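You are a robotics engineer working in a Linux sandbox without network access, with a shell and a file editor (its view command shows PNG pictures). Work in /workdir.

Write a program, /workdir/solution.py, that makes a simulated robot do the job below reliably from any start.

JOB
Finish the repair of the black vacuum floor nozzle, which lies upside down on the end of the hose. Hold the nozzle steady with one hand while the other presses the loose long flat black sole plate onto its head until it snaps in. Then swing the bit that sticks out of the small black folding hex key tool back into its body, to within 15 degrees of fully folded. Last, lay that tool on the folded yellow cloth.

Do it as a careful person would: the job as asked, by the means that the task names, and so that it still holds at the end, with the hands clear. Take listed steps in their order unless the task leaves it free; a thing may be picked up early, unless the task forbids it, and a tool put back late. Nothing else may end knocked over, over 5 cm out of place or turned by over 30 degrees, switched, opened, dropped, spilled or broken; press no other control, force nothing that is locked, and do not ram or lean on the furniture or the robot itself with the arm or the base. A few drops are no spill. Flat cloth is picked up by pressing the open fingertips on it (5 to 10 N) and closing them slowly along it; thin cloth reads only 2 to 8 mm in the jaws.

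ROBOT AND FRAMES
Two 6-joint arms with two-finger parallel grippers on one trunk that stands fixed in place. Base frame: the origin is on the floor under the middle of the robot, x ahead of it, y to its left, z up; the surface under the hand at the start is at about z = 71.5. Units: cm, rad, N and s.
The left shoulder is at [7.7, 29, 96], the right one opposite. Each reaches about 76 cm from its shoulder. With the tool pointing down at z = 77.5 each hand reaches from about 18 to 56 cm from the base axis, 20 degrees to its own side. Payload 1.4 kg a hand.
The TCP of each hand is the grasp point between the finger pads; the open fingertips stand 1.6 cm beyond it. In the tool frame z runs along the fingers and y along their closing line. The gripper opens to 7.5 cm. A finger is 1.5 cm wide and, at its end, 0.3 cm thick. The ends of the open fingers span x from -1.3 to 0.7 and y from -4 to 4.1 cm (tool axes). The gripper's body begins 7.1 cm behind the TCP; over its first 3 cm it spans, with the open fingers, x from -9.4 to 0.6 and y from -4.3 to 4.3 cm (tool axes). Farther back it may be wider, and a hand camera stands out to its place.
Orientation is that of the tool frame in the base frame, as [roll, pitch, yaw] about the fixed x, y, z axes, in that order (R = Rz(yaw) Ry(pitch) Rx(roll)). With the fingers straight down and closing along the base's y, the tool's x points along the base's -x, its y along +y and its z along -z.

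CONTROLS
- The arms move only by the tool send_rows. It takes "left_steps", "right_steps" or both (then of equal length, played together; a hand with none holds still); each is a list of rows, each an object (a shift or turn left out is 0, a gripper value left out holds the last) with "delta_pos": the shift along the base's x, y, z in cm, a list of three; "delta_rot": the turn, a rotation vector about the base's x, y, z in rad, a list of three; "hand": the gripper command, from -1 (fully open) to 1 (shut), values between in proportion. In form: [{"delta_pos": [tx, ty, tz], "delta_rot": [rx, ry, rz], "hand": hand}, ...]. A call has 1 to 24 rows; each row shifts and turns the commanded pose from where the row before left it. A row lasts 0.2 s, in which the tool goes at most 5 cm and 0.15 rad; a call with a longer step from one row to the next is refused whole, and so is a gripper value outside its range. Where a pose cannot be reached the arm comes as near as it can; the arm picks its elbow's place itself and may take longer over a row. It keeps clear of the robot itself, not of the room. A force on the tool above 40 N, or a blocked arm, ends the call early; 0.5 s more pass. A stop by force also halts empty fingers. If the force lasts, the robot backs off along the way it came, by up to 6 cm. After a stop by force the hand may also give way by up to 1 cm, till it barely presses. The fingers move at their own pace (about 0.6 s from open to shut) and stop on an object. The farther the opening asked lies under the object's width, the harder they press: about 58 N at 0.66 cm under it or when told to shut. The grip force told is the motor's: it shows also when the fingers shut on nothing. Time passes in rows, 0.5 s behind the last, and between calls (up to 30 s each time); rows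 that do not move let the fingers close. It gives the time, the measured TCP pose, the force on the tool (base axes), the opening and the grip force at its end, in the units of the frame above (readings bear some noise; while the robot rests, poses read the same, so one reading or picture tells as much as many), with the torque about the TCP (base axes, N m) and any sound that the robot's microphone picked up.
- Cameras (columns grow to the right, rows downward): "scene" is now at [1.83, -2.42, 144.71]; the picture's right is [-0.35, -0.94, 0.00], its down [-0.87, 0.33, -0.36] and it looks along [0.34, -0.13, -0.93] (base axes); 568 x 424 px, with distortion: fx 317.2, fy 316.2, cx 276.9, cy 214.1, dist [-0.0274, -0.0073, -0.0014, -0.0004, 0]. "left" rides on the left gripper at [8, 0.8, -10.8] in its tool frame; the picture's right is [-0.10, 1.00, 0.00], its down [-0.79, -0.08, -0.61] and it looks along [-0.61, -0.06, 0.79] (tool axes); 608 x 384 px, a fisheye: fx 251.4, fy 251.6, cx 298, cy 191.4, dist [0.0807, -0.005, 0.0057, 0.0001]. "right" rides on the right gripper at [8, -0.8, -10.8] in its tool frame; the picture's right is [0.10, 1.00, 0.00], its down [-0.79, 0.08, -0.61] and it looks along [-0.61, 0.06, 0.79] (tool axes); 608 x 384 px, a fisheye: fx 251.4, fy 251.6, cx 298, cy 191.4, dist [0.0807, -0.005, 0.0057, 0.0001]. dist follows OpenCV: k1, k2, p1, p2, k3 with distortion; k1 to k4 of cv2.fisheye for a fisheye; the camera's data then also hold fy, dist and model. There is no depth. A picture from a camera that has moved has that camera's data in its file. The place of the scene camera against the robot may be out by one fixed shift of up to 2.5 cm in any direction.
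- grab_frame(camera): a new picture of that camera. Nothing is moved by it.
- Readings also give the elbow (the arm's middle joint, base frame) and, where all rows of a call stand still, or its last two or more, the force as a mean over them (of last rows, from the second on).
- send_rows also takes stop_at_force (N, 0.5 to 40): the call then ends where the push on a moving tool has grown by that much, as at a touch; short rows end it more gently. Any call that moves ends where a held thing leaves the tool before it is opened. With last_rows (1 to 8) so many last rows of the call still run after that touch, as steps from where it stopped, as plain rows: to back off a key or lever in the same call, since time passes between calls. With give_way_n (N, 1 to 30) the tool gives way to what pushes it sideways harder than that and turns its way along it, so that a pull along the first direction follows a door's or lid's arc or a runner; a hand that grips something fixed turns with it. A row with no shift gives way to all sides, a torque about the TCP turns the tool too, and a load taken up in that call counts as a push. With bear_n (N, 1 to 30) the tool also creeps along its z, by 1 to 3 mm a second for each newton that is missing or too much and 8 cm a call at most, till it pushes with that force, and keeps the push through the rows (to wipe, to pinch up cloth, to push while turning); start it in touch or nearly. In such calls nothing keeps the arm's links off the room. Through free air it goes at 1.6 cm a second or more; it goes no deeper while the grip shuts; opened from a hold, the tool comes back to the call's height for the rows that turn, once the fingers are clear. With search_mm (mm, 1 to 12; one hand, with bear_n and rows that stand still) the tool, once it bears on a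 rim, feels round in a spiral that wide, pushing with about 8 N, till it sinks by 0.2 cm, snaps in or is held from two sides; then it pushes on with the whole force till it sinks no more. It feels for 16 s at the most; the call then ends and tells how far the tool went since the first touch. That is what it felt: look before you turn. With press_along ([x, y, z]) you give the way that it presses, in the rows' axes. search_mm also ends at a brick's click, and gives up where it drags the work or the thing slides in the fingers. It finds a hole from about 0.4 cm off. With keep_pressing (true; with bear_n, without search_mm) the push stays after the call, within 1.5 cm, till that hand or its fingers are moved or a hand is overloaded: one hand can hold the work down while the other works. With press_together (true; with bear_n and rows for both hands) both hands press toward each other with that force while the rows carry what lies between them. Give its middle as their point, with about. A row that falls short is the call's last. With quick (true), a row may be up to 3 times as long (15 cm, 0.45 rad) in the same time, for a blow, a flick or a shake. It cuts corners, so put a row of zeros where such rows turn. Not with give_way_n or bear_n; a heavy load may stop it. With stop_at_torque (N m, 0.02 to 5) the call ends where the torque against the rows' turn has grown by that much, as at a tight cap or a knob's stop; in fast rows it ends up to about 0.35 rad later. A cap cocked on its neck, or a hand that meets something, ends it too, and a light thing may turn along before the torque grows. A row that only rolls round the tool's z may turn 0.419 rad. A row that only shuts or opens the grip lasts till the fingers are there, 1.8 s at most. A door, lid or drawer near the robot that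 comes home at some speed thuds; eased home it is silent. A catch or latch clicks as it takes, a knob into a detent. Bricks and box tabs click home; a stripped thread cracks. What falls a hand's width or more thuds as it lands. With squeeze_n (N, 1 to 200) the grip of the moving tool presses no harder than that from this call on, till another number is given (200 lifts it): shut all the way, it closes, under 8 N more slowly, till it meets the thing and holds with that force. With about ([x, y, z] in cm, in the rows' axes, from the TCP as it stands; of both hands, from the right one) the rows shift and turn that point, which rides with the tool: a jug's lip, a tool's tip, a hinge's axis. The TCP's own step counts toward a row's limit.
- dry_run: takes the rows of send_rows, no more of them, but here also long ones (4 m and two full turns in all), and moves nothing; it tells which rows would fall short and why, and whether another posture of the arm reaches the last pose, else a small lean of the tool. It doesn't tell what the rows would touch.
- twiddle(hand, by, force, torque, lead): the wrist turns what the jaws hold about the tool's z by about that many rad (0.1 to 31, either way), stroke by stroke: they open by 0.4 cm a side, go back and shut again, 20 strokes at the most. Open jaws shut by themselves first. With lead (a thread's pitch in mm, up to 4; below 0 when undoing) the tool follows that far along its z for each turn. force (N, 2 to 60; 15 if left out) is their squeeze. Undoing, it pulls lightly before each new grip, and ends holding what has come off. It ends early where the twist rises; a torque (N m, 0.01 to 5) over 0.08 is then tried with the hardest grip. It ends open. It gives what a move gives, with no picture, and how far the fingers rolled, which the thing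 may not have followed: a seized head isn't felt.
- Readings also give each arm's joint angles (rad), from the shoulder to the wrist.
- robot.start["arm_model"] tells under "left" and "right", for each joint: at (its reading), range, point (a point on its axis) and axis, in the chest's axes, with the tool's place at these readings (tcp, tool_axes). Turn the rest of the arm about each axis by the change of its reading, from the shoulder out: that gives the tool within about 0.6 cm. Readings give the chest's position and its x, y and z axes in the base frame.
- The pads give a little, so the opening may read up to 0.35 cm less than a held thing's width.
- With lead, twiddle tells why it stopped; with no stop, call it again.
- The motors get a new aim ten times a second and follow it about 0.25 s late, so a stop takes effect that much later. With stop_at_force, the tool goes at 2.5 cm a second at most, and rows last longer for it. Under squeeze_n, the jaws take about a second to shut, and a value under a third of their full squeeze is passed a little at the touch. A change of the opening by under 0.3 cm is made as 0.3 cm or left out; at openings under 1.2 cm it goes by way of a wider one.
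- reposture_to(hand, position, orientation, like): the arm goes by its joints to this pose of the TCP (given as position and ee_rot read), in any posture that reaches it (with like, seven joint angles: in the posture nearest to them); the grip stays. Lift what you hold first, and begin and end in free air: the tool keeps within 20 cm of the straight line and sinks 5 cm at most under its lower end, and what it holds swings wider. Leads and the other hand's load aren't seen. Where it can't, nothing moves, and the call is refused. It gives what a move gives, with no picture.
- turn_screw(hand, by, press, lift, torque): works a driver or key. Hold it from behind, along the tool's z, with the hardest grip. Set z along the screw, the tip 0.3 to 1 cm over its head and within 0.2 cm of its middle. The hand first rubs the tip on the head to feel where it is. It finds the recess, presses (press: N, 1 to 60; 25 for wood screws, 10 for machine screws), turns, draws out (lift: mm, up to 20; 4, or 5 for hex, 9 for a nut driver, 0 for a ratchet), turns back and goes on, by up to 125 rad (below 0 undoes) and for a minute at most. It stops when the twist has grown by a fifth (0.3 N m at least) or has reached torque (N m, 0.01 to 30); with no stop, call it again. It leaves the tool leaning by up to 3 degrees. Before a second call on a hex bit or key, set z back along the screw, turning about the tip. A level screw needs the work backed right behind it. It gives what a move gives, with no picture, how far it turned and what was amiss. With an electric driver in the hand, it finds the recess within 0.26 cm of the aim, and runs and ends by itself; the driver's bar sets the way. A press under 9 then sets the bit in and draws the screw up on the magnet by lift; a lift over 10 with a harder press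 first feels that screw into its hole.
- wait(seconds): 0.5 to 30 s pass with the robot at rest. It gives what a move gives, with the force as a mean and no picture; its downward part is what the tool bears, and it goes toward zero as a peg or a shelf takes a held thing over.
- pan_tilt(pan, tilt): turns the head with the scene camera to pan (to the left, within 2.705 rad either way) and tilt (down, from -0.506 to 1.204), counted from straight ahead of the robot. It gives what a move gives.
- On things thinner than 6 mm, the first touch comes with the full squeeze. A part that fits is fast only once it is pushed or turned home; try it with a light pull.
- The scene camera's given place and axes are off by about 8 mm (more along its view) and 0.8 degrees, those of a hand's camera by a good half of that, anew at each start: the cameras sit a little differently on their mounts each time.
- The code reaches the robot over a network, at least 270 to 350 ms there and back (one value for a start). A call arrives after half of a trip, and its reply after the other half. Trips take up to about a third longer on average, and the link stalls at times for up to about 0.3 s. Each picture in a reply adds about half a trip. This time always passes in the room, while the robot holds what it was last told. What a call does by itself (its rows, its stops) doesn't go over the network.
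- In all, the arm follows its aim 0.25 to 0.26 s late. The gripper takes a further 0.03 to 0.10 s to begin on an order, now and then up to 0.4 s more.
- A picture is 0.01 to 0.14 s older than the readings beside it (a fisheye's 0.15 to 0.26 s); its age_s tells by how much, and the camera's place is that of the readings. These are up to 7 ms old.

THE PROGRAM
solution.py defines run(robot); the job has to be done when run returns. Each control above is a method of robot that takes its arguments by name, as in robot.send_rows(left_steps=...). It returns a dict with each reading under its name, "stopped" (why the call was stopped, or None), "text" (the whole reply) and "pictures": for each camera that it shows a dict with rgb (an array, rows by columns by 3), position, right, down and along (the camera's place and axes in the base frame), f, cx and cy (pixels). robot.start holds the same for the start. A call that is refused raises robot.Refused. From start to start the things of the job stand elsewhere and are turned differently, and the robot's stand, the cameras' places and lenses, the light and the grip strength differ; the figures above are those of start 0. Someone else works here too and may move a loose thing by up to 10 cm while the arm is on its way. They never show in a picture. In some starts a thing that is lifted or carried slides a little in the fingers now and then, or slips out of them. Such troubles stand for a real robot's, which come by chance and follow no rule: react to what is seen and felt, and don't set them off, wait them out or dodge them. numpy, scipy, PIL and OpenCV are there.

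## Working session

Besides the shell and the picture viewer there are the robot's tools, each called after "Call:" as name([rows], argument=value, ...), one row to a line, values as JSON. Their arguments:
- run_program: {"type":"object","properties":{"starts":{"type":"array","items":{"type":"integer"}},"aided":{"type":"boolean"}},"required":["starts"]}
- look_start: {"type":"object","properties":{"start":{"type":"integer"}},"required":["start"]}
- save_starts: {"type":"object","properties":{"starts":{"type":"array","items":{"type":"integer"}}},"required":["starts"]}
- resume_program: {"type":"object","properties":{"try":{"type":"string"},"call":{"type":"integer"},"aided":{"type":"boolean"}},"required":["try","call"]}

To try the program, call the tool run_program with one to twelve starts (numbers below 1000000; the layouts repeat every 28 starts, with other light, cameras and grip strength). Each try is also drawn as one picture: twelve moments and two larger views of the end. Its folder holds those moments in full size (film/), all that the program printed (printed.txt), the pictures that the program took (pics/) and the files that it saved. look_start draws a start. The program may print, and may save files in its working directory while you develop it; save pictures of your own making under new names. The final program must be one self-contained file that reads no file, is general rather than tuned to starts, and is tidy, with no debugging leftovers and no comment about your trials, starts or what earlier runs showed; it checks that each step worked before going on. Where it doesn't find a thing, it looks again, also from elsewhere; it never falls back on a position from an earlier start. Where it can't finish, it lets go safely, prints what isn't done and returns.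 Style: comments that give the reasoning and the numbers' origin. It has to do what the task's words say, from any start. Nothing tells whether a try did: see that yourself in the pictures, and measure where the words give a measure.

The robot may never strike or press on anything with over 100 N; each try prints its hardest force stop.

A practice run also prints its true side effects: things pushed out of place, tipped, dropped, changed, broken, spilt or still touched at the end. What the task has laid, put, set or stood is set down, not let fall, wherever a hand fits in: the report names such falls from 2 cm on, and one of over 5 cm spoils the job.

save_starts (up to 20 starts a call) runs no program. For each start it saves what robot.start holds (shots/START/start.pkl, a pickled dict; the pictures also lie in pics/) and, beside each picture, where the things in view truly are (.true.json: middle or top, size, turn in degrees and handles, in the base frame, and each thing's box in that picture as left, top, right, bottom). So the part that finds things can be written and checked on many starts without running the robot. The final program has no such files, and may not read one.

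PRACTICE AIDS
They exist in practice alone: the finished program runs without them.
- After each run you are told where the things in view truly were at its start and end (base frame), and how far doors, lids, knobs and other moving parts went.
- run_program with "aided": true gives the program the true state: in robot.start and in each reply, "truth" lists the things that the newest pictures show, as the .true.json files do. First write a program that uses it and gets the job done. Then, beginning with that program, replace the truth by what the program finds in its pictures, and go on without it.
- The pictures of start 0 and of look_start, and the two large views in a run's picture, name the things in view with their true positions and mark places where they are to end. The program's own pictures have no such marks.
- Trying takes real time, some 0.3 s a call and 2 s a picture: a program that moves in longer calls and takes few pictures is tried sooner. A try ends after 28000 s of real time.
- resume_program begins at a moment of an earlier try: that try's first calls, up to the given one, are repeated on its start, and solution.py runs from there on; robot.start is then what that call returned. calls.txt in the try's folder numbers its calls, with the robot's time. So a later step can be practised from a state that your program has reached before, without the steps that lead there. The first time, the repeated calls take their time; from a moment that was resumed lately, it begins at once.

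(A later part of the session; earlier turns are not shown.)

```bash
cd /workdir; cat src/10_base.py src/20_arm.py src/30_shapes.py
```

```text
"""Snap the sole plate onto the nozzle, fold the hex key tool, lay it on the cloth.

Lengths are in cm, forces in N, named angles (heading, tilt, lean) in degrees.
"""
import copy
from collections import Counter, namedtuple
from contextlib import suppress

import cv2
import numpy as np
from scipy.spatial.transform import Rotation

TABLE = 71.5  # height of the work top, from the task; contacts are found by touch
UP = np.array([0.0, 0.0, 1.0])


class Trouble(Exception):
    """A step did not turn out as it should; the text says what was seen or felt."""


class Slip(Trouble):
    """What the hand held has slid in its fingers, or left them."""


class Undone(Trouble):
    """The result of the step before has not lasted."""


# ---------------------------------------------------------------- geometry

def turn(vector):
    """Rotation matrix of a rotation vector (rad)."""
    return Rotation.from_rotvec(vector).as_matrix()


def turn_between(start, end):
    """Rotation vector (rad, base axes) that takes one orientation to another."""
    return Rotation.from_matrix(end @ start.T).as_rotvec()


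def yawed(heading):
    return turn(np.radians(heading) * UP)


def heading_of(vector):
    return np.degrees(np.arctan2(vector[1], vector[0]))


def wrapped(angle, period=360.0):
    return (angle + period / 2) % period - period / 2


def pointing(heading, tilt=0.0, lean=0.0):
    """Hand orientation: fingers down, then tilted toward the heading and leant to its left.

    The jaws close across the heading. The camera rides behind the fingers, and
    the gripper's body stands out ahead of them.
    """
    return (yawed(heading) @ turn([np.radians(lean), 0, 0]) @ turn([0, -np.radians(tilt), 0])
            @ np.diag([-1.0, 1.0, -1.0]))


class Pose(namedtuple("Pose", "p R")):
    """A place and an orientation; a @ b is b, given in a's frame, in the outer frame."""

    def __matmul__(self, other):
        return Pose(self.at(other.p), self.R @ other.R)

    def at(self, points):
        return np.asarray(points, float) @ self.R.T + self.p

    def local(self, points):
        return (np.asarray(points, float) - self.p) @ self.R

    def inverse(self):
        return Pose(-self.p @ self.R, self.R.T)

    def shifted(self, offset):
        return Pose(self.p + offset, self.R)

    @property
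    def heading(self):
        return heading_of(self.R[:, 0])


def lying(x, y, z, heading):
    return Pose(np.array([x, y, z], float), yawed(heading))


# ---------------------------------------------------------------- arms

JOINTS = [0, 1, 3, 4, 5, 6]  # the third of the seven readings is a fixed dummy
STIFFNESS = np.array([80.0, 80.0, 80.0, 10.0, 10.0, 10.0])  # N m/rad: motor torque over joint lag
JAW_SPAN = 7.5
MAX_ROWS = 24
MAX_LEAD = 2.0  # more than the joints' sag and friction need; at 2 to 6 N/cm it keeps a blocked hand gentle
REST = {"delta_pos": [0, 0, 0]}


def row_between(start, end, count=1):
    """The row that, played count times, leads from one pose to the other."""
    return {"delta_pos": ((end.p - start.p) / count).tolist(),
            "delta_rot": (turn_between(start.R, end.R) / count).tolist()}


class Arm:
    """One arm. Rows shift the commanded pose ("aim"), which the soft joints trail."""

    def __init__(self, rig, side):
        self.rig, self.side = rig, side
        model = rig.reading["arm_model"][side]
        chest = np.array(rig.reading["chest position"])
        self.home = np.array(model["at"])[JOINTS]
        self.limits = np.array(model["range"])[JOINTS]
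        self.points = np.array(model["point"])[JOINTS] + chest
        axes = np.array(model["axis"])[JOINTS]
        self.axes = axes / np.linalg.norm(axes, axis=1, keepdims=True)
        self.tool = Pose(np.array(model["tcp"]) + chest,
                         Rotation.from_matrix(np.array(model["tool_axes"]).T).as_matrix())
        self.aim = self.pose
        self.twist = np.eye(3)  # how the hand was last seen to be turned from its reading
        self.camera_shift = np.zeros(3)  # in the tool frame: where its camera truly sits against the given place
        self.haven = None  # while the jaws are shut: an aim at which what they hold rests on its support

    def read(self, name):
        return np.array(self.rig.reading[f"{self.side}_{name}"], float)

    @property
    def pose(self):
        return Pose(self.read("position"), Rotation.from_euler("xyz", self.read("ee_rot")).as_matrix())

    @property
    def width(self):
        return float(self.read("width"))

    @property
    def joints(self):
        return self.read("joint angles")[JOINTS]

    def look(self):
        picture = self.rig.call("grab_frame", camera=self.side)["pictures"][self.side]
        return View(picture, self.pose.R @ self.camera_shift, self.pose, self.width)

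    def outward(self, point):
        """Heading from the shoulder's upright axis to a point."""
        return heading_of(point - self.points[0])

    def forward(self, joints):
        """Tool pose at these joint angles, and its Jacobian (m and rad per rad)."""
        frame = Pose(np.zeros(3), np.eye(3))
        points, axes = [], []
        for point, axis, change in zip(self.points, self.axes, joints - self.home):
            points.append(frame.at(point))
            axes.append(frame.R @ axis)
            R = turn(axis * change)
            frame = frame @ Pose(point - R @ point, R)
        pose = frame @ self.tool
        return pose, np.vstack([np.cross(axes, (pose.p - points) / 100).T, np.transpose(axes)])

    def solve(self, pose, joints=None):
        """Joint angles for a pose (damped least squares), or None if it is out of reach."""
        joints = self.home.copy() if joints is None else joints
        weight = np.array([100, 100, 100, 20, 20, 20.0])  # 1 rad counts as 20 cm, the hand's length
        for _ in range(60):
            now, jacobian = self.forward(joints)
            error = np.r_[pose.p - now.p, 20 * turn_between(now.R, pose.R)]
            if np.linalg.norm(error) < 0.02:
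                return joints
            J = jacobian * weight[:, None]
            step = J.T @ np.linalg.solve(J @ J.T + np.eye(6), error)
            joints = np.clip(joints + step * min(1, 0.4 / np.abs(step).max()), *self.limits.T)
        return None

    def reaches(self, *poses):
        """True with room to spare (1.5 cm farther out, 0.05 rad inside each joint's range) and clear of the robot."""
        way = [self.aim]
        for pose in poses:
            joints = self.solve(pose.shifted(1.5 * yawed(self.outward(pose.p))[:, 0]))
            if joints is None or np.abs(joints[:, None] - self.limits).min() < 0.05 or self.solve(pose) is None:
                return False
            way += self.route(way[-1], pose, MAX_ROWS // len(poses))
        return self.may_follow(way[1:])

    def may_follow(self, poses):
        rows = [row_between(*pair) for pair in zip([self.aim] + poses, poses)]
        return "every row is in reach" in self.rig.call("dry_run", **{f"{self.side}_steps": rows})["text"]

    def route(self, start, end, count=None):
        """Poses from start to end, even in the joints so that each is in reach, and never below both."""
        first, last = self.solve(start, self.joints), self.solve(end)
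        if last is None:
            raise Trouble(f"the {self.side} hand cannot reach {np.round(end.p)}")
        first = self.joints if first is None else first
        count = count or int(np.abs(last - first).max() / 0.1) + 1
        way = [self.forward(first + (last - first) * k / count)[0] for k in range(1, count)]
        return [via.shifted(UP * max(0, min(start.p[2], end.p[2]) - via.p[2])) for via in way] + [end]

    def send(self, rows, **options):
        """Play rows; a stop, or a row that falls short, leaves the aim where the hand is."""
        for first in range(0, len(rows), MAX_ROWS):
            part = rows[first:first + MAX_ROWS]
            reply = self.rig.call("send_rows", **{f"{self.side}_steps": part}, **options)
            for row in part:
                self.aim = Pose(self.aim.p + row.get("delta_pos", 0),
                                turn(row.get("delta_rot", np.zeros(3))) @ self.aim.R)
            # Rows that stand still are not cut short, though a hand that bears on something may be told of as such.
            moving = any("delta_rot" in row for row in part)
            short = [line for line in reply["text"].splitlines() if moving and "out of reach" in line]
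            if reply["stopped"] or short:
                self.aim = self.pose
                reason = reply["stopped"] or short[0]
                raise (Slip if "left the tool" in reason else Trouble)(reason)

    def follow(self, poses, step=3.5, rest=1, **options):
        """Move the aim through these poses in straight lines, then rest for some rows."""
        rows = []
        for start, end in zip([self.aim] + poses, poses):
            count = int(max(np.linalg.norm(end.p - start.p) / step,
                            np.linalg.norm(turn_between(start.R, end.R)) / 0.13)) + 1
            rows += [row_between(start, end, count)] * count
        self.send(rows + [REST] * rest, **options)

    def go(self, pose, **options):
        self.follow([pose], **options)

    def travel(self, pose, rest=2):
        """A long move through free air. The rest lets the fisheye's picture, 0.26 s old at most, catch up."""
        self.follow(self.route(self.aim, pose), rest=rest)

    def settle(self, pose, within=0.15):
        """Go to a nearby pose, nudging the aim till the reading, which sag and friction hold off it, is there."""
        for enough in [within] * 7 + [within + 0.4] * 3:  # joints that stick and slip may not come nearer
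            shift, rotation = pose.p - self.pose.p, turn_between(self.pose.R, pose.R)
            if np.linalg.norm(shift) < enough and np.linalg.norm(rotation) < enough / 15:
                return
            lead = self.aim.p + shift - pose.p
            lead *= min(1, MAX_LEAD / (np.linalg.norm(lead) + 1e-9))
            self.go(Pose(pose.p + lead, turn(rotation) @ self.aim.R), step=2)
        if np.linalg.norm(pose.p - self.pose.p) > within + 0.5:
            raise Trouble(f"the {self.side} hand is held {np.linalg.norm(pose.p - self.pose.p):.1f} cm off its goal")

    def poise(self, pose, gap, within=0.2):
        """Stand this far over a pose; gives the aim that would bring the hand right to it."""
        self.settle(pose.shifted(gap * UP), within)
        return self.aim.shifted(-gap * UP)

    def drawn_in(self, pose):
        """The pose, brought toward the shoulder as far as keeps the elbow bent by 0.65 rad.

        A straighter arm reads its own joints' friction as a force great enough to stop it.
        """
        for inward in np.arange(0, 4, 0.5):
            nearer = pose.shifted(-inward * yawed(self.outward(pose.p))[:, 0])
            joints = self.solve(nearer, self.joints)
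            if joints is not None and joints[2] > 0.65:
                return nearer
        return pose

    def rise(self, height):
        """Lift by at least this much. Any push is taken off first, or it would drag the hand sideways."""
        top = self.pose.p[2] + height
        if height > 0.15:
            self.follow([self.pose, self.drawn_in(self.pose.shifted((height + 0.2) * UP))], step=2)
        for _ in range(2):
            if self.pose.p[2] < top - 0.15:
                self.go(self.drawn_in(self.aim.shifted(UP * (top + 0.2 - self.pose.p[2]))), step=2)

    def pressing(self, force, aim):
        """The aim that adds a straight downward push to a given one. Aiming lower alone would push outward too."""
        joints = self.solve(aim, self.joints)
        if joints is not None:
            return self.forward(joints - force * self.forward(joints)[1][2] / STIFFNESS)[0]
        raise Trouble(f"the {self.side} hand is at the end of its reach")

    def retake_aim(self):
        """After bear_n has crept by an untold way, name the pose outright. The hand must be in free air."""
        self.aim = self.pose.shifted(0.5 * UP)
        self.rig.call("reposture_to", hand=self.side, position=self.aim.p.tolist(),
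                      orientation=self.read("ee_rot").tolist(), like=self.read("joint angles").tolist())

    def open(self, width=JAW_SPAN):
        self.haven = None
        self.send([{"hand": 1 - 2 * width / JAW_SPAN}, REST])

    def shut(self, squeeze):
        self.haven = self.aim
        self.send([{"hand": 1}] + [REST] * 5, squeeze_n=squeeze)
        return self.width


class Rig:
    """The robot, its latest readings and its two arms."""

    def __init__(self, robot):
        self.robot, self.reading = robot, dict(robot.start)
        self.left, self.right = Arm(self, "left"), Arm(self, "right")
        self.sounds = ""  # all that the microphone has picked up
        self.misses = Counter()  # for each thing: how often a hand has not found it where it was said to be
        self.scene_shift = np.zeros(3)  # brings the scene camera into agreement with the right hand's

    def call(self, control, **arguments):
        try:
            reply = getattr(self.robot, control)(**arguments)
        except self.robot.Refused as refusal:
            raise Trouble(f"{control} was refused: {refusal}") from refusal
        self.reading.update(reply)
        self.sounds += str(reply.get("heard") or "")
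        return reply

    @property
    def snapped(self):
        """Whether the sole plate was heard to snap in, and not to pop out since."""
        return self.sounds.rfind("snap") > self.sounds.rfind("pop")

    def scan(self, pan, tilt):
        self.call("pan_tilt", pan=pan, tilt=tilt)
        return View(self.call("grab_frame", camera="scene")["pictures"]["scene"], self.scene_shift)


# ---------------------------------------------------------------- shapes
# Each thing is a list of convex parts, given by their corners and measured from
# pictures and grip readings. Its frame has x along its length and z up.

def slab(length, width, z, corner=0.0, middle=(0.0, 0.0)):
    """The corners of a level rectangle, rounded by the given radius."""
    arc = np.radians([0, 45, 90] if corner else [45])
    quarter = [length / 2 - corner, width / 2 - corner] + corner * np.c_[np.cos(arc), np.sin(arc)]
    ring = np.vstack([quarter * signs for signs in ((1, 1), (1, -1), (-1, 1), (-1, -1))]) + middle
    return np.c_[ring, np.full(len(ring), z)]


def rod(start, end, radius):
    """The corners of a level cylinder."""
    across = yawed(heading_of(np.subtract(end, start)))[:, 1]
    angles = np.linspace(0, 2 * np.pi, 16, endpoint=False)[:, None]
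    ring = radius * (np.cos(angles) * across + np.sin(angles) * UP)
    return np.vstack([ring + start, ring + end])


# height: of the frame's origin over the table; level: the height at which its footprint shows best.
Shape = namedtuple("Shape", "name parts height level")

# The nozzle's origin is the middle of the face that takes the plate; the neck leaves toward -y.
NOZZLE = Shape("nozzle", [
    np.vstack([slab(26.2, 6.0, -2.0, 0.3), slab(27.0, 7.36, 0.05, 0.83), slab(25.0, 6.65, 0.35)]),  # head
    np.vstack([slab(7.75, 2.85, z, middle=(0, -5.55)) for z in (-1.6, 1.55)]),  # wheel block
    rod((4.0, -5.8, 0.3), (5.0, -5.8, 0.3), 1.53), rod((-4.0, -5.8, 0.3), (-5.0, -5.8, 0.3), 1.53),
    rod((0, -7.0, -0.6), (0, -11.3, -0.6), 1.95), rod((0, -11.3, -0.6), (-1.5, -16.0, -0.6), 1.95)], 2.6, 2.0)

HEAD = NOZZLE._replace(parts=NOZZLE.parts[:4])  # what shows of it while the other hand holds the neck

# The plate's origin is the middle of its underside, so that it is home at the nozzle's origin.
PLATE = Shape("sole plate", [np.array([(x, y, z) for x in (-13.12, 13.12) for y, z in (
    (-2.75, 0), (-2.78, 0.93), (2.4, 0.88), (2.73, 0.41), (2.75, 0))])], 0.0, 0.6)
# Marks on its top: a screw hole, and the middle between the two red strips.
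HOLE, STRIPS = np.array([-11.75, -0.17]), np.array([-0.1, 1.25])
COVERED_HEAD = HEAD._replace(parts=HEAD.parts + PLATE.parts)

# The hex key tool: two cheeks, tallest in the middle, and the folded keys between; the bit leaves toward +x.
CHEEK = np.array([(x, y, z) for x, half in ((-4.02, 0.75), (-1.4, 1.02), (1.4, 1.02), (4.02, 0.75))
                  for y in (1.45, 1.95) for z in (-half, half)])
TOOL = Shape("hex key tool", [CHEEK, CHEEK * (1, -1, 1),
                              np.vstack([slab(7.4, 3.0, z) for z in (-0.25, 0.25)])], 1.1, 1.3)
STANDING = TOOL._replace(parts=[part[:, [0, 2, 1]] for part in TOOL.parts], height=2.0, level=3.0)  # on one cheek

CLOTH = Shape("cloth", [slab(15.0, 15.0, 0.0)], 2.0, 2.0)

# The fully open fingers in the tool frame, as far as their outline shows: the pad, and the wedge behind it.
FINGER = np.array([(x, JAW_SPAN / 2 + y, z) for z, back, front, thick in (
    (1.6, -0.1, 0.4, 0.05), (0.3, -1.46, 0.4, 0.43), (-4.5, -4.43, 0.63, 2.09))
    for x, y in ((back, 0), (front, 0), (front, thick))])
FINGERS = Shape("fingers", [part * (1, side, 1) for side in (1, -1) for part in (FINGER[:6], FINGER[3:])], 0.0, 0.0)


def gripper_parts(width):
    """The two fingers and the body, in the tool frame, a little oversize."""
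    finger = np.array([(x, width / 2 + y, z) for z, xs, ys in ((1.9, (-0.7, 0.7), (-0.3, 0.5)),
                                                               (-5.5, (-5.0, 0.7), (-0.3, 3.6)))
                       for x in xs for y in ys])
    return [finger, finger * (1, -1, 1), np.vstack([slab(10.2, 9.4, z, middle=(-4.3, 0)) for z in (-6.9, -12)])]
```

```bash
cd /workdir; cat src/40_vision.py src/50_find.py
```

```text
# ---------------------------------------------------------------- vision

GOOD_FIT = 0.45  # share of an outline that must lie on edges; true ones give over 0.55, clutter about 0.3


class Sighting(namedtuple("Sighting", "pose twist score")):
    """Where a thing is, upright, as reckoned from the hand's read position.

    The hand is truly turned by "twist" (a few degrees) from how it reads. Errors
    of the read position go into the pose, and so cancel when the same hand goes there.
    """

    def hand(self, position, orientation):
        """The hand pose to ask for, given in the thing's frame."""
        wanted = self.pose @ Pose(np.asarray(position, float), orientation)
        return Pose(wanted.p, self.twist.T @ wanted.R)


class View:
    """A picture with its camera. The table is red wood, and all parts are black or steel."""

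    def __init__(self, picture, shift, hand=None, width=None):
        self.lens = picture
        axes = np.array([picture["right"], picture["down"], picture["along"]], float).T
        self.camera = Pose(picture["position"] + shift, Rotation.from_matrix(axes).as_matrix())
        self.hand = hand or self.camera
        self.rgb = cv2.GaussianBlur(np.asarray(picture["rgb"], np.float32), (0, 0), 0.7)
        self.free = np.ones(self.rgb.shape[:2], np.float32)  # 0 where the picture tells nothing
        if hand:
            rows, columns = np.indices(self.free.shape)
            self.free[np.hypot(columns - picture["cx"], rows - picture["cy"]) > 290] = 0  # fisheye's rim
            for part in gripper_parts(width):
                self.hide(hand.at(part))
        # Red minus green is near 0 on black, grey and glare alike, and stays up on wood in shadow.
        red, green, blue = self.rgb.transpose(2, 0, 1)
        woody = (red > 1.2 * green) & (green > 0.9 * blue) & (red > 40) & (self.free > 0)
        self.wood_colour = np.median(self.rgb[woody], axis=0) if woody.any() else np.array([130, 75, 60])
        self.wood = np.tanh((red - green) / (0.7 * (self.wood_colour[0] - self.wood_colour[1])))
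        self.yellow = np.clip(((green - blue) / (green + blue + 20) - 0.2) / 0.15, 0, 1)  # wood stays under 0.2
        self.ground = np.maximum(self.wood, self.yellow)  # what a part may lie on

    def hide(self, corners, twist=np.eye(3)):
        """Blank out a convex body; the lens bends its edges, so points along them count too."""
        shares = np.linspace(0, 1, 6)[:, None, None, None]
        points = (shares * corners[:, None] + (1 - shares) * corners[None]).reshape(-1, 3)
        cv2.fillConvexPoly(self.free, cv2.convexHull(self.pixels(points, twist).astype(np.int32)), 0)

    def without(self, shape, sighting):
        """This view with a known thing blanked out, so that it is not taken for another."""
        rest = copy.copy(self)
        rest.free = self.free.copy()
        for part in shape.parts:
            rest.hide(sighting.pose.at(part), sighting.twist)
        return rest

    def eye(self, twist):
        """The camera's true pose if the hand is turned by twist from its reading."""
        return Pose(self.hand.p + twist @ (self.camera.p - self.hand.p), twist @ self.camera.R)

    def pixels(self, points, twist=np.eye(3)):
        x, y, z = np.moveaxis(self.eye(twist).local(points), -1, 0)
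        k = self.lens["dist"]
        if self.lens["model"] == "fisheye":
            radius = np.hypot(x, y) + 1e-9
            angle = np.minimum(np.arctan2(radius, z), 1.6)
            scale = angle * np.polyval([k[3], k[2], k[1], k[0], 1], angle ** 2) / radius
            x, y = x * scale, y * scale
        else:
            x, y = x / np.maximum(z, 1e-3), y / np.maximum(z, 1e-3)
            r2 = np.minimum(x * x + y * y, 3)
            scale = np.polyval([k[4], k[1], k[0], 1], r2)
            x, y = (x * scale + 2 * k[2] * x * y + k[3] * (r2 + 2 * x * x),
                    y * scale + 2 * k[3] * x * y + k[2] * (r2 + 2 * y * y))
        return np.stack([self.lens["f"] * x + self.lens["cx"], self.lens["fy"] * y + self.lens["cy"]], -1)

    @staticmethod
    def sample(image, pixels):
        return cv2.remap(image, pixels.astype(np.float32), None, cv2.INTER_LINEAR)

    def outline(self, parts, twist, spacing):
        """Points on the silhouette of convex parts, and for each a point just outside it.

        Everything lies below the camera, so hulls are taken on a level plane, where edges stay straight.
        """
        eye = self.eye(twist).p

        def flat(points):
            return ((points - eye)[:, :2] / np.maximum(eye[2] - points[:, 2:], 0.2)).astype(np.float32)

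        rings = [part[cv2.convexHull(flat(part), returnPoints=False)[:, 0]] for part in parts]
        points, outside, owners = [], [], []
        for owner, ring in enumerate(rings):
            edges = np.roll(ring, -1, axis=0) - ring
            lengths = np.linalg.norm(edges, axis=1)
            ends = np.cumsum(lengths)
            along = np.arange(spacing / 2, ends[-1], spacing)
            index = np.searchsorted(ends, along)
            on = ring[index] + edges[index] * (1 - (ends[index] - along) / lengths[index])[:, None]
            normal = np.cross(on - eye, edges[index])
            points.append(on)
            outside.append(on + 0.1 * normal / np.linalg.norm(normal, axis=1, keepdims=True))
            owners.append(np.full(len(on), owner))
        points, outside, owners = map(np.concatenate, (points, outside, owners))
        beyond = flat(points + 3 * (outside - points))
        covered = np.zeros(len(points), bool)
        for owner, ring in enumerate(rings):
            corners = flat(ring)
            edges, offsets = np.roll(corners, -1, axis=0) - corners, beyond[:, None] - corners
            sides = edges[:, 0] * offsets[..., 1] - edges[:, 1] * offsets[..., 0]
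            covered |= (sides > 0).all(axis=1) & (owners != owner)
        return points[~covered], outside[~covered], owners[~covered]

    def edges(self, pixels, normals, reach):
        """Along each normal: the offset (px) of the best step from thing to table, and its strength."""
        offsets = np.arange(-reach - 2, reach + 2.1, 0.5)
        lines = pixels[:, None] + offsets[:, None] * normals[:, None]
        values, free = self.sample(self.ground, lines), self.sample(self.free, lines) > 0.99
        steps = (values[:, 6:] + values[:, 5:-1] - values[:, :-6] - values[:, 1:-5]) / 2
        steps *= free[:, 6:] & free[:, :-6]
        offsets = offsets[3:-3]
        best = (steps * (1 - 0.3 * (offsets / reach) ** 2))[:, 1:-1].argmax(axis=1) + 1
        before, peak, after = (steps[np.arange(len(best)), best + k] for k in (-1, 0, 1))
        fine = np.clip(0.25 * (after - before) / np.maximum(2 * peak - before - after, 1e-3), -0.5, 0.5)
        return offsets[best] + fine, peak, free[:, len(offsets) // 2 + 3]

    def fit(self, things, twist, doubt=(3, 3, 3, 1.5, 10)):
        """Pull the silhouettes of things, pairs of shape and pose, onto the picture's edges.

        The unknowns are the hand's twist, one shift in height, and each thing's place and heading.
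        doubt tells how far the given values may be off: the twist about the first thing's three axes,
        the height, and that thing's heading.
        """
        sigma = np.r_[np.radians(doubt[:3]), doubt[3], np.tile([10, 10, 0.3], len(things))]
        sigma[6] = np.radians(doubt[4])
        spacing = max(np.ptp(things[0][0].parts[0][:, 0]) / 50, 0.25)
        thing_of_part = np.array([k for k, (shape, _) in enumerate(things) for _ in shape.parts])
        table = things[0][1].p[2] - things[0][0].height  # they all lie on one table

        def state(x):
            poses = [Pose(np.r_[pose.p[:2] + (dx, dy), table + shape.height + x[3]], turn(spin * UP) @ pose.R)
                     for (shape, pose), (dx, dy, spin) in zip(things, x[4:].reshape(-1, 3))]
            return poses, turn(things[0][1].R @ x[:3]) @ twist

        x = np.zeros(len(sigma))
        scale = self.lens["f"] / np.linalg.norm(things[0][1].p - self.camera.p)  # px a cm
        for reach in np.geomspace(min(2 * scale, 20), 3, 6).round().tolist() + [3]:  # 2 cm at first, 3 px at last
            poses, now = state(x)
            parts = [pose.at(part) for (shape, _), pose in zip(things, poses) for part in shape.parts]
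            points, outside, part = self.outline(parts, now, spacing)
            owner = thing_of_part[part]
            if len(points) < 10:
                return [Sighting(pose, twist, 0.0) for _, pose in things]
            pixels = self.pixels(points, now)
            normals = self.pixels(outside, now) - pixels
            normals /= np.linalg.norm(normals, axis=1, keepdims=True) + 1e-9
            offsets, strength, seen = self.edges(pixels, normals, reach)
            targets = pixels + offsets[:, None] * normals
            own = [pose.local(points[owner == k]) for k, pose in enumerate(poses)]
            # Neighbouring points err alike, hence the 0.2. An edge down at the table counts less:
            # there the glossy wall mirrors the wood, and the wood lies in shadow.
            low = (outside - points)[:, 2] < -0.01
            trust = 0.2 * np.clip(strength / 0.4, 0, 1) ** 2 * np.where(low, 0.25, 1)

            def misses(y):
                moved, moved_twist = state(y)
                places = np.vstack([pose.at(its) for pose, its in zip(moved, own)])
                return ((self.pixels(places, moved_twist) - targets) * normals).sum(axis=1)

            for _ in range(3):
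                miss = misses(x)
                J = np.transpose([misses(x + 1e-4 * unit) - miss for unit in np.eye(len(x))]) / 1e-4
                weight = trust / (1 + (3 * miss / reach) ** 2)  # far misses fade out
                x -= np.linalg.solve(J.T @ (weight[:, None] * J) + np.diag(sigma ** -2),
                                     J.T @ (weight * miss) + x / sigma ** 2)
        hits = (np.abs(misses(x)) < np.where(low, 2.5, 1.5)) & (strength > 0.2)
        self.last = (pixels, targets, hits, seen)  #D
        poses, now = state(x)
        return [Sighting(pose, now, hits[owner == k].sum() / max(seen[owner == k].sum(), 0.4 * (owner == k).sum(), 1))
                for k, pose in enumerate(poses)]

    def top_down(self, image, frame, half_size, cell, twist):
        """The picture laid onto a frame's x-y plane (columns along x, rows along y), and the cells' places."""
        xs, ys = (np.arange(-half, half + cell / 2, cell) for half in np.broadcast_to(half_size, 2))
        grid = np.dstack([*np.meshgrid(xs, ys), np.zeros((len(ys), len(xs)))])
        pixels = self.pixels(frame.at(grid), twist)
        return self.sample(image, pixels), self.sample(self.free, pixels), grid

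    def candidates(self, shape, centre, radius, twist, headings, count):
        """The poses where the shape's footprint best covers its own colour, with wood all round."""
        if shape is CLOTH:
            colour, around = self.yellow, 1 - self.yellow
        else:  # black; glare and steel count a little
            colour = np.clip(1 - self.ground, 0, 1) * np.clip(1.9 - self.rgb[..., 1] / self.wood_colour[1], 0.6, 1)
            around = np.clip(self.ground / 0.6, 0, 1)
        cell, size = 0.5, max(np.abs(part[:, :2]).max() for part in shape.parts) * 1.2 + 3
        frame = lying(centre[0], centre[1], TABLE + shape.level, 0)
        maps, free, grid = self.top_down(np.dstack([colour, around]), frame, radius + size, cell, twist)
        maps = maps * free[..., None] + 0.4 * (1 - free[..., None])  # what is hidden speaks neither way
        near = np.linalg.norm(grid, axis=2) <= radius
        middle = int(size / cell)
        found = []
        for heading in headings:
            inside = np.zeros((2 * middle + 1,) * 2, np.uint8)
            for part in shape.parts:
                corners = np.round(16 * ((part @ yawed(heading).T)[:, :2] / cell + middle)).astype(np.int32)
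                cv2.fillConvexPoly(inside, cv2.convexHull(corners), 1, shift=4)
            ring = cv2.dilate(inside, np.ones((9, 9))) - cv2.dilate(inside, np.ones((3, 3)))
            own, clear = (cv2.filter2D(maps[..., k], -1, np.float32(mask) / mask.sum())
                          for k, mask in enumerate((cv2.erode(inside, np.ones((3, 3))), ring)))
            score = near * own * clear ** 2  # squared, as a piece of the hose has half its ring clear
            peaks = np.argwhere((score == cv2.dilate(score, np.ones((13, 13)))) & (score > 0.1))
            found += [(score[r, c], *frame.at(grid[r, c])[:2], heading) for r, c in peaks]
        best = []
        for score, x, y, heading in sorted(found, reverse=True):
            pose = lying(x, y, TABLE + shape.height, heading)
            if len(best) < count and all(np.linalg.norm(pose.p - other.pose.p) > 3 for other in best):
                best.append(Sighting(pose, twist, score))
        return best

    def find(self, shape, guess, radius, twist=np.eye(3), headings=range(0, 180, 5), least=GOOD_FIT, beside=None):
        """The best sighting of a thing at a guessed pose or within radius of it, or None.

        beside is the sole plate's pose in that thing's frame; close by, the two share one outline.
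        """
        if shape is CLOTH:  # its colour is like nothing else, and its middle is wanted to a centimetre only
            return next((one for one in self.candidates(shape, guess.p, radius, twist, range(0, 90, 10), 1)
                         if one.score > 0.25), None)
        # The scene camera sits firmly, but sees the tool so small that its heading is vague at first.
        options = {"doubt": (0.1, 0.1, 0.1, 1, 30)} if self.hand is self.camera else {}
        is_tool = shape.name == TOOL.name
        rough = self.candidates(shape, guess.p, radius, twist, headings, 20 if is_tool else 3)
        poses = [lying(*guess.p[:2], TABLE + shape.height, guess.heading)] + [one.pose for one in rough]
        if is_tool:  # seen from its side it is too plump for the footprint to tell its heading
            poses += [pose @ lying(0, 0, 0, spin) for pose in poses[:4] for spin in range(30, 180, 30)]
        guesses = [[(shape, pose)] for pose in poses]
        guesses += [[(shape, pose), (PLATE, pose @ beside)] for pose in poses if beside]
        found = [self.fit(things, twist, **options)[0] for things in guesses]
        close = np.linalg.norm(guess.p - self.camera.p) < 28  # a hand's look from 10 cm up, not a survey
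        found = [one for one in found if one.score > least and (not is_tool or self.mottled(one, close))]
        return max(found, key=lambda one: one.score, default=None)

    def room(self, tool, cloth_counts):
        """A function that gives, for points near the tool, the distance to the nearest other thing.

        The floor is red too, and the table's edge does not show from above. But the hose lies along that
        edge, so only such places count as are within 30 cm of the tool by a way that crosses nothing.
        """
        cell, count = 0.4, 100
        frame = Pose(np.r_[tool.p[:2], TABLE + 1], tool.R)
        # In a warm light white things are reddish too, but by under 0.3 of the wood's share.
        redness = (1 - self.rgb[..., 1] / (self.rgb[..., 0] + 1)) / (1 - self.wood_colour[1] / self.wood_colour[0])
        ground = np.maximum(self.wood * (redness > 0.4), self.yellow)
        maps, _, grid = self.top_down(np.dstack([ground, self.yellow]), frame, cell * count, cell, np.eye(3))
        within = np.uint8((np.abs(grid[..., :2]) < (5.2, 3.2)).all(axis=2))
        bare = within | (cv2.medianBlur(maps[..., 0], 5) > 0.45)  # the median takes out the thin bit
        for k in range(int(26 / cell)):  # crosses and squares in turn make a round spread
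            kernel = cv2.getStructuringElement((cv2.MORPH_CROSS, cv2.MORPH_RECT)[k % 2], (3, 3))
            within = cv2.dilate(within, kernel) & bare
        distance = cell * within * cv2.distanceTransform(bare & ~(cloth_counts & (maps[..., 1] > 0.5)), cv2.DIST_L2, 5)
        return lambda points: self.sample(distance, frame.local(points)[None, :, :2] / cell + count)[0]

    def plate_marks(self, head):
        """The pose in the head's frame of the plate that lies on it, or None.

        Black on black shows no outline, so this goes by the plate's two red strips and its near screw hole.
        """
        cell = 0.05
        face, _, grid = self.top_down(self.rgb, head.pose.shifted(0.9 * UP), (16, 5), cell, head.twist)
        red, green = face[..., 0], face[..., 1]

        def match(image, half_size, pattern, allowed):
            half = np.round(np.array(half_size) / cell).astype(int)
            x, y = np.meshgrid(*(cell * np.arange(-n, n + 1) for n in half))
            scores = cv2.matchTemplate(image, np.float32(pattern(x, y)), cv2.TM_CCOEFF_NORMED)
            places = grid[half[1]:-half[1], half[0]:-half[0], :2]
            best = np.unravel_index((scores * allowed(places)).argmax(), scores.shape)
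            return places[best], scores[best]

        strips, strip_score = match((red - green) / (red + green + 20), (4.5, 2.0),
                                    lambda x, y: (abs(x) < 3.1) & (abs(abs(y) - 1.24) < 0.31), lambda at: 1)
        dull = cv2.morphologyEx(green, cv2.MORPH_OPEN, np.ones((9, 9)))  # off the head, light shows through the hole
        hole, hole_score = match(np.log(dull + 5), (0.6, 0.6), lambda x, y: np.hypot(x, y) > 0.39,
                                 lambda at: (abs(at - strips - (HOLE - STRIPS)) < (0.8, 1.2)).all(axis=2))
        print('   marks', strips, round(strip_score, 2), hole, round(hole_score, 2))  #D
        if min(strip_score, hole_score) > 0.45:
            (along, near_end), middle = hole - HOLE, strips[1] - STRIPS[1]
            return lying(along, middle, 0, heading_of((-HOLE[0], middle - near_end)))
        return None

    def mottled(self, sighting, close):
        """Black with bright steel between, unlike the plug, the brushes, the hose and the steel dish.

        From close by the single keys show too: the fine detail is then over 0.14, on those others 0.1 at most.
        """
        green = self.top_down(self.rgb[..., 1], sighting.pose, (3.8, 1.6), 0.1, sighting.twist)[0]
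        dark, bright = np.percentile(green, [10, 95]) / self.wood_colour[1]
        shade = np.log(green + 5)
        detail = np.abs(shade - cv2.GaussianBlur(shade, (0, 0), 3)).mean()
        self.detail = detail  #D
        return dark < 1.4 and bright > 1.0 and (detail > 0.115 or not close)

    def overturned(self, tool):
        """Whether bright keys show in the tool's middle (a contrast of over 2), where its back is plain (1.1)."""
        green = self.top_down(self.rgb[..., 1], tool.pose.shifted(0.7 * UP), (1.2, 0.9), 0.05, tool.twist)[0]
        dark, bright = np.percentile(green, [35, 95]) + 10
        return bright / dark > 1.7

    def has_slid(self, earlier, grip):
        """Whether the held tool hangs 1 cm or more lower in the fingers than in an earlier view.

        Steel shows best in blue. Only the fine pattern counts, as the light on it changes when the hand turns.
        """
        def pattern(view, sunk):
            frame = view.hand @ grip.inverse() @ lying(0, 0, 0.4 - sunk, 0)
            shade = np.log(view.top_down(view.rgb[..., 2], frame, (4.5, 2.0), 0.1, np.eye(3))[0] + 5)
            return shade - cv2.GaussianBlur(shade, (0, 0), 8)

        before = pattern(earlier, 0)[:, 4:-4]  # shorter, so that it may have shifted lengthwise a little
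        stayed, slid = (max(cv2.matchTemplate(pattern(self, sunk), before, cv2.TM_CCOEFF_NORMED).max()
                            for sunk in depths) for depths in ((0, 0.2, 0.4), np.arange(1, 2.3, 0.2)))
        print('   hold', round(stayed, 2), round(slid, 2))  #D
        return slid > max(stayed + 0.15, 0.3)  # chance matches reach 0.25

    def rod_contrast(self, sighting, start, end):
        """How clearly a thin steel rod shows between two points of a thing's frame, and whether one could show there.

        Steel is grey, and wood and cloth both have more red than blue.
        """
        red, _, blue = self.rgb.transpose(2, 0, 1)
        warmth = (red - blue) / (red + blue + 20) / (
            (self.wood_colour[0] - self.wood_colour[2]) / (self.wood_colour[0] + self.wood_colour[2] + 20))
        line = sighting.pose.at(np.linspace(start, end, 12))
        pixels = self.pixels(line, sighting.twist)
        along = pixels[-1] - pixels[0]
        step = np.array([-along[1], along[0]]) / (np.linalg.norm(along) + 1e-9)
        step *= 0.1 * self.lens["f"] / np.linalg.norm(line.mean(axis=0) - self.eye(sighting.twist).p)  # 1 mm sideways
        strip = pixels[:, None] + np.arange(-12, 13)[:, None] * step
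        values = self.sample(warmth, strip) * self.sample(self.free, strip)
        ridge = np.minimum(values[:, :-10], values[:, 10:]) - values[:, 5:-5]
        return np.median(ridge, axis=0).max(), np.percentile(values, 15) > 0.5

# ---------------------------------------------------------------- finding things

WORKPLACE = lying(48, 0, TABLE, 0), 40  # middle and radius of all that the hands can get at
RIGHT_SIDE = lying(46, -18, TABLE, 0), 30  # the same for the right hand alone
AHEAD = (-0.05, 1.0)  # the head's pan and tilt that show the whole workplace


def put_back(arm):
    """Set what the hand still holds down at its haven, and let go."""
    away, turned = (arm.pose.p - arm.haven.p)[:2], turn_between(arm.pose.R, arm.haven.R)
    if np.linalg.norm(away) > 2 or np.linalg.norm(turned) > 0.5:
        arm.rise(TABLE + 7 - arm.pose.p[2])
        arm.travel(Pose(np.r_[arm.haven.p[:2], TABLE + 7], arm.haven.R), rest=0)
    arm.go(arm.haven, step=1)
    arm.open(min(arm.width + 1, JAW_SPAN))  # no wider, as a finger may stand in a slot or beside a wheel


def park(arm):
    """Let go safely, and take the hand out to its own side, clear of the table and the scene camera's view."""
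    if arm.haven and arm.width > 1:
        put_back(arm)
    side = np.sign(arm.points[0][1])
    parked = Pose(np.array([28, 42 * side, 96.0]), pointing(20 * side))
    if np.linalg.norm(arm.pose.p - parked.p) > 3:
        arm.rise(TABLE + 11 - arm.pose.p[2])
        arm.retake_aim()
        arm.travel(parked, rest=0)


def calibrate(arm):
    """A hand's camera may sit a centimetre off its given place; where the fingers show in its picture tells how.

    The hand turns between pictures, so that each stretch of their outline has something red behind it once.
    """
    arm.open()
    start, backdrop = arm.aim, 0
    for heading in -np.sign(start.p[1]) * np.array([0, 30, 60]):
        arm.go(Pose(start.p, yawed(heading) @ start.R), rest=2)
        view = arm.look()
        view.ground = backdrop = np.maximum(backdrop, view.ground)
    view.free[:] = 1
    fingers, = view.fit([(FINGERS, view.hand)], np.eye(3), doubt=(0.3, 0.3, 0.3, 1, 0.1))
    print('camera', arm.side, round(fingers.score, 2), -view.hand.local(fingers.pose.p))  #D
    if fingers.score > 0.35:  # 0.6 at best, as the rest of the outline lies inside the gripper's
        arm.camera_shift -= view.hand.local(fingers.pose.p)
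    arm.go(start)


def survey(hand, shape, region=WORKPLACE):
    """Find a thing roughly: with the scene camera turned this way and that, or with the hand's from high up.

    Each time that a find turns out wrong, the search begins with another view.
    """
    rig = hand.rig
    side = np.sign(hand.points[0][1])
    views = [("scene", AHEAD), ("hand", (43, 10 * side)), ("scene", (-0.5, 1.0)), ("hand", (40, 22 * side)),
             ("scene", (0.4, 1.0)), ("scene", (-0.05, 0.7))]
    for k in range(len(views)):
        camera, where = views[(k + rig.misses[shape.name]) % len(views)]
        if camera == "scene":
            view = rig.scan(*where)
        else:
            hand.travel(Pose(np.array([*where, 95.0]), pointing(0, 15)))
            view = hand.look()
            park(hand)
        found = view.find(NOZZLE, *WORKPLACE, headings=range(0, 360, 5))
        if shape is PLATE and not found:  # the head would be taken for it
            continue
        rest = view.without(NOZZLE, found) if found else view
        if shape is TOOL:  # from afar, pieces of the hose fit these two outlines up to 0.58 and 0.71
            found = rest.find(TOOL, *region, least=0.6) or rest.find(STANDING, *region, least=0.75)
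        elif shape is not NOZZLE:
            found = rest.find(shape, *region)
        if found:
            note('scene' if camera == 'scene' else 'high', found, shape.name)  #D
            return found
    raise Trouble(f"the {shape.name} is not to be seen")


def first_in_reach(arm, poses, way=lambda pose: (pose,)):
    """The first of these poses for which the hand gets to all the poses of way(pose)."""
    for pose in poses:
        if arm.solve(pose) is not None and arm.reaches(*way(pose)):
            return pose
    raise Trouble(f"the {arm.side} hand cannot reach {np.round(pose.p)}")


def stance(arm, sighting, position, heading, tilts):
    """The hand at a place in a thing's frame, with the first of these tilts that lets it get there."""
    return first_in_reach(arm, (sighting.hand(position, pointing(heading, tilt)) for tilt in tilts))


def near(heading, spread=15):
    return heading + np.arange(-spread, spread + 1, 5)


def facing(sighting, heading):
    """An outline is the same turned end for end; this is the sighting that points nearest to the heading."""
    flip = 180 * (abs(wrapped(sighting.pose.heading - heading)) > 90)
    return sighting._replace(pose=sighting.pose @ lying(0, 0, 0, flip))


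def sight(arm, view, shape, guess, radius, **options):
    found = view.find(shape, guess, radius, arm.twist, **options)
    if not found:
        arm.rig.misses[shape.name] += 1
        raise Trouble(f"the {arm.side} hand does not see the {shape.name} near {np.round(guess.p)}")
    arm.twist = found.twist
    return found


def track(arm, view, things):
    """Follow things, pairs of shape and last sighting, into a nearer view of the same hand."""
    found = view.fit([(shape, last.pose) for shape, last in things], things[0][1].twist)
    if found[0].score < GOOD_FIT:
        note('lost', found[0], things[0][0].name)  #D
        raise Trouble(f"the {things[0][0].name} is no longer where the {arm.side} hand saw it")
    arm.twist = found[0].twist
    return found
```

```bash
cd /workdir; cat /tmp/t3.py /tmp/t4.py; cat dev/spy.py; tail -60 runs/071_start71007/out.txt; ls runs/071_start71007
```

```text
exec(open('/workdir/dev/vt.py').read())
run=sys.argv[1]; ims=[]
for t,c,p,r in pics(run):
    if not t.startswith('look_at_tool'): continue
    tt=tru(r,'folding hex key tool'); v=mkview(c,p,r); g=lying(*tt['centre'],0)
    real=v.mottled; v.mottled=lambda *a:True
    s=v.find(STANDING,g,13,least=0.2); f=v.find(TOOL,g,13,least=0.2)
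    print(tt['centre'],tt['tilt'],[(round(float(x.score),2),x.pose.p.round(1),round(x.pose.heading),bool(real(x,True))) if x else None for x in (s,f)])
    im=gam(p['rgb'],0.7).copy()
    if s:
        pts,_,_=v.outline([s.pose.at(q) for q in STANDING.parts],s.twist,0.3)
        for a in v.pixels(pts,s.twist): cv2.circle(im,tuple(np.round(a).astype(int).tolist()),0,(0,255,0),-1)
    x,y=v.pixels(np.array(tt['centre'])).astype(int); y=max(y,75)
    ims.append((len(ims),cv2.resize(im[y-75:y+75,x-100:x+100],None,fx=1.6,fy=1.6,interpolation=cv2.INTER_CUBIC)))
sheet(ims[:8],4)
exec(open('/workdir/dev/vt.py').read())
L=load(sys.argv[1])
for i,(t,n,k,o) in enumerate(L):
    if 'topple' in t and n=='send_rows' and not t.startswith('settle'):
        x=tru(o,'folding hex key tool'); print(i,t,np.array(o['right_position']),np.array(o['right_force']),x and (x['centre'],x['tilt']))


# ================= development only
import pickle, time, inspect, traceback, builtins
np.set_printoptions(precision=2, suppress=True, linewidth=200)
LOG=[]; TRUTH={}; NOTES=[]; OUT=[]; SEEN={}
class Spy:
    def __init__(s,r):
        s._r=r; s.Refused=r.Refused; s.start=r.start; LOG.append(('start','start',{},r.start)); s.see(r.start)
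    def see(s,o):
        t=o.get('truth')
        if isinstance(t,dict): t=t.get('things')
        for x in t or []: TRUTH[x['name']]=x; SEEN[x['name']]=len(LOG)
    def __getattr__(s,n):
        f=getattr(s._r,n)
        def g(**k):
            fr=sys._getframe(1); names=[]
            while fr and len(names)<2:
                if fr.f_code.co_name not in('call','look','send','follow','go','g'): names.append(fr.f_code.co_name)
                fr=fr.f_back
            o=f(**k); q=dict(o)
            if n!='grab_frame': q.pop('pictures',None)
            LOG.append(('<'.join(names),n,k,q)); s.see(o)
            if o.get('heard') or o.get('stopped'): print(len(LOG)-1,'!!',names,o.get('heard'),o.get('stopped'))
            return o
        return g
import sys
NAMES={'nozzle':('nozzle head',1.3,79),'sole plate':('nozzle sole plate',-0.5,79),'hex key tool':('folding hex key tool',0,90),'cloth':('folded cleaning cloth',1,0)}
def true_pose(k):
    n,dz,dy=NAMES[k]; x=TRUTH.get(n)
    if not x: return None
    hd=heading_of(x['axis']) if 'axis' in x else x['yaw']+dy
    return lying(*x['centre'][:2],x['centre'][2]+dz,hd)
def note(tag,s,k):
    NOTES.append((len(LOG),tag,k,tuple(s.pose),s.twist,s.score))
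    t=true_pose(k); e=''
    if t: e='err %s %.1f'%(t.local(s.pose.p),wrapped(s.pose.heading-t.heading,180))
    print(len(LOG)-1,tag,k,'%.2f'%s.score,s.pose.p,'%.1f'%s.pose.heading,'tw',np.degrees(Rotation.from_matrix(s.pose.R.T@s.twist@s.pose.R).as_rotvec()).round(1),e)
def rel(tag):
    h,p=true_pose('nozzle'),true_pose('sole plate')
    if h and p: print(len(LOG)-1,tag,'TRUE plate in head',h.local(p.p),'%.1f'%wrapped(p.heading-h.heading,180))
def print(*a,**k): OUT.append(' '.join(str(x) for x in a))
def bit(tag):
    b=TRUTH.get('fold-out cross-head bit'); t=TRUTH.get('folding hex key tool')
    if t: print(len(LOG)-1,tag,'TRUE bit',b and b['now'],(t['centre'],t['yaw'],t['tilt']))
_run=run
def run(robot):
    try: (globals().get('dev_run') or _run)(Spy(robot))
    except Exception: print(traceback.format_exc())
    pickle.dump(LOG,open('log.pkl','wb')); pickle.dump(NOTES,open('notes.pkl','wb')); open('out.txt','w').write('\n'.join(OUT)+'\n')
    builtins.print('\n'.join(x for x in OUT if x.startswith(('Done','Not done','snapping','folding','laying','parking','Trace'))))
camera left 0.61 [0.26 0.06 0.39]
camera right 0.6 [ 0.03 -0.25 -0.2 ]
22 scene hex key tool 0.75 [ 55.99 -10.68  72.41] 41.1 tw [-0. -0.  0.] err [ 1.55  0.27 -0.19] 0.1
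28 tool hex key tool 0.84 [ 55.89 -10.74  72.85] 43.0 tw [ 0.7 -0.   0.7] err [1.43 0.29 0.25] 2.0
   bit [0.45 0.01] (np.True_, np.True_) False
   spot [47.89 -8.74 72.85] -67 -94 [ 5.99 15.66  4.4  46.97] 0
36 near hex key tool 0.77 [ 55.49 -11.24  73.38] 43.0 tw [ 1.1 -0.1  0.7] err [0.81 0.17 0.78] 2.0
   felt [-0.63  0.27 -0.04] [-0.8  0.6  4.6]
   hold 0.86 0.21
   hold 0.38 0.11
54 high TRUE bit 177.9 ([47.7, -10.5, 80.0], -160.0, 4)
55 pitched TRUE bit 177.9 ([47.5, -7.5, 81.5], -158.0, 83)
56 start TRUE bit 177.9 ([47.6, -7.1, 80.9], -159.0, 85)
   tip [-0.08 -0.15 -0.37] [-1.7  0.9  6.3] [-0.67 -0.8  -3.1 ]
58 flat TRUE bit 15.2 ([47.9, -10.0, 72.7], -160.0, 3)
61 released TRUE bit 12.5 ([47.9, -10.0, 72.6], -160.0, 1)
65 tool hex key tool 0.82 [48.64 -8.86 72.93] 112.2 tw [ 0.8 -0.7  0.5] err [-0.82  1.09  0.33] 2.2
   bit [-0.01  0.03] (np.True_, np.True_) False
68 near hex key tool 0.73 [48.45 -9.14 72.53] -67.5 tw [-1.3  0.4  0.5] err [-0.62  0.81 -0.07] 2.5
   bridge [-0.19 -0.13  0.04] [-0.3  0.5 13.3]
75 fingertip TRUE bit 12.5 ([47.9, -10.0, 72.6], -160.0, 0)
81 scene cloth 0.91 [ 40.  -22.5  73.5] 50.0 tw [0. 0. 0.] err [-1.34 -0.78  0.  ] 5.0
83 scene hex key tool 0.77 [49.01 -8.45 72.38] 111.9 tw [-0.  0.  0.] err [-1.08  1.58 -0.22] 1.9
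89 tool hex key tool 0.72 [48.42 -8.83 72.86] 109.9 tw [ 1.7 -1.  -1.6] err [-0.92  0.89  0.26] -0.1
   bit [-0.01  0.03] (np.True_, np.True_) False
92 near hex key tool 0.69 [47.66 -8.99 72.93] -69.6 tw [-2.  -0.  -1.7] err [-1.03  0.12  0.33] 0.4
   felt [-0.06 -0.38 -0.03] [-4.2 -2.8  6.4]
   hold 0.69 0.13
   hold 0.51 0.33
laying the tool on the cloth: dropped
115 scene cloth 0.91 [ 40.  -22.5  73.5] 40.0 tw [0. 0. 0.] err [-1.34 -0.78  0.  ] -5.0
117 scene hex key tool 0.68 [ 47.02 -17.07  72.43] 141.8 tw [-0.  0. -0.] err [ 0.28  1.87 -1.17] 6.8
123 standing hex key tool 0.75 [ 46.67 -16.62  71.42] 134.6 tw [ 2.2 -2.2 -1.1] err [-0.29  1.94 -2.18] -0.4
laying the tool on the cloth: the hex key tool had fallen onto its side
142 scene hex key tool 0.74 [ 46.76 -17.26  72.4 ] 141.4 tw [-0.  0. -0.] err [ 0.19  1.85 -1.2 ] 7.4
148 standing hex key tool 0.69 [ 46.6  -16.94  71.45] 139.3 tw [ 2.2 -1.1  0.9] err [-0.15  1.95 -2.15] 5.3
folding the bit: the hex key tool had fallen onto its side
167 scene hex key tool 0.73 [ 46.56 -17.39  72.41] 140.7 tw [-0.  0. -0.] err [ 0.22  1.82 -1.19] 6.7
173 standing hex key tool 0.69 [ 46.31 -17.05  71.48] 139.0 tw [ 2.2 -1.5  0.9] err [-0.2   1.87 -2.12] 5.0
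folding the bit: the hex key tool had fallen onto its side
192 scene hex key tool 0.71 [ 46.31 -17.52  72.36] 139.2 tw [-0.  0. -0.] err [ 0.2   1.77 -1.24] 5.2
198 standing hex key tool 0.75 [ 45.97 -17.13  71.45] 133.4 tw [ 2.7 -2.3 -1.9] err [-0.32  1.79 -2.15] -0.6
folding the bit: the right hand is held 0.9 cm off its goal
217 scene hex key tool 0.67 [ 47.11 -17.31  72.38] 141.0 tw [-0.  0. -0.] err [ 0.24  1.85 -1.22] 8.0
223 standing hex key tool 0.73 [ 46.85 -16.98  71.51] 138.8 tw [ 2.  -1.2  0.9] err [-0.19  1.88 -2.09] 5.8
folding the bit: the hex key tool had fallen onto its side
242 scene hex key tool 0.72 [ 46.85 -17.47  72.43] -37.5 tw [ 0. -0.  0.] err [ 0.19  1.83 -1.17] 8.5
248 standing hex key tool 0.70 [ 46.68 -17.19  71.52] 139.0 tw [ 2.1 -1.1  0.9] err [-0.13  1.9  -2.08] 5.0
folding the bit: the right hand is held 0.9 cm off its goal
267 scene hex key tool 0.72 [ 47.39 -17.3   72.4 ] -38.6 tw [-0. -0.  0.] err [ 0.31  1.91 -1.2 ] 7.4
273 standing hex key tool 0.71 [ 47.06 -16.94  71.55] 139.0 tw [ 2.  -1.3  0.9] err [-0.18  1.92 -2.05] 5.0
folding the bit: the hex key tool had fallen onto its side
292 scene hex key tool 0.72 [ 47.24 -17.43  72.41] 140.9 tw [0. 0. 0.] err [ 0.3   1.85 -1.19] 6.9
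298 standing hex key tool 0.70 [ 46.91 -17.06  71.51] 139.2 tw [ 2.  -1.5  0.8] err [-0.2   1.87 -2.09] 5.2
folding the bit: the right hand is held 0.9 cm off its goal
317 scene hex key tool 0.71 [ 47.83 -17.22  72.41] 141.6 tw [-0.  0. -0.] err [ 0.28  1.86 -1.19] 7.6
323 standing hex key tool 0.73 [ 47.41 -16.78  71.52] 138.9 tw [ 2.  -2.1  0.9] err [-0.32  1.85 -2.08] 4.9
folding the bit: the right hand is held 1.0 cm off its goal
Not done: folding the bit, laying the tool on the cloth.
calls.txt
film
film.png
log.pkl
notes.pkl
out.txt
pics
printed.txt
solution.py
```

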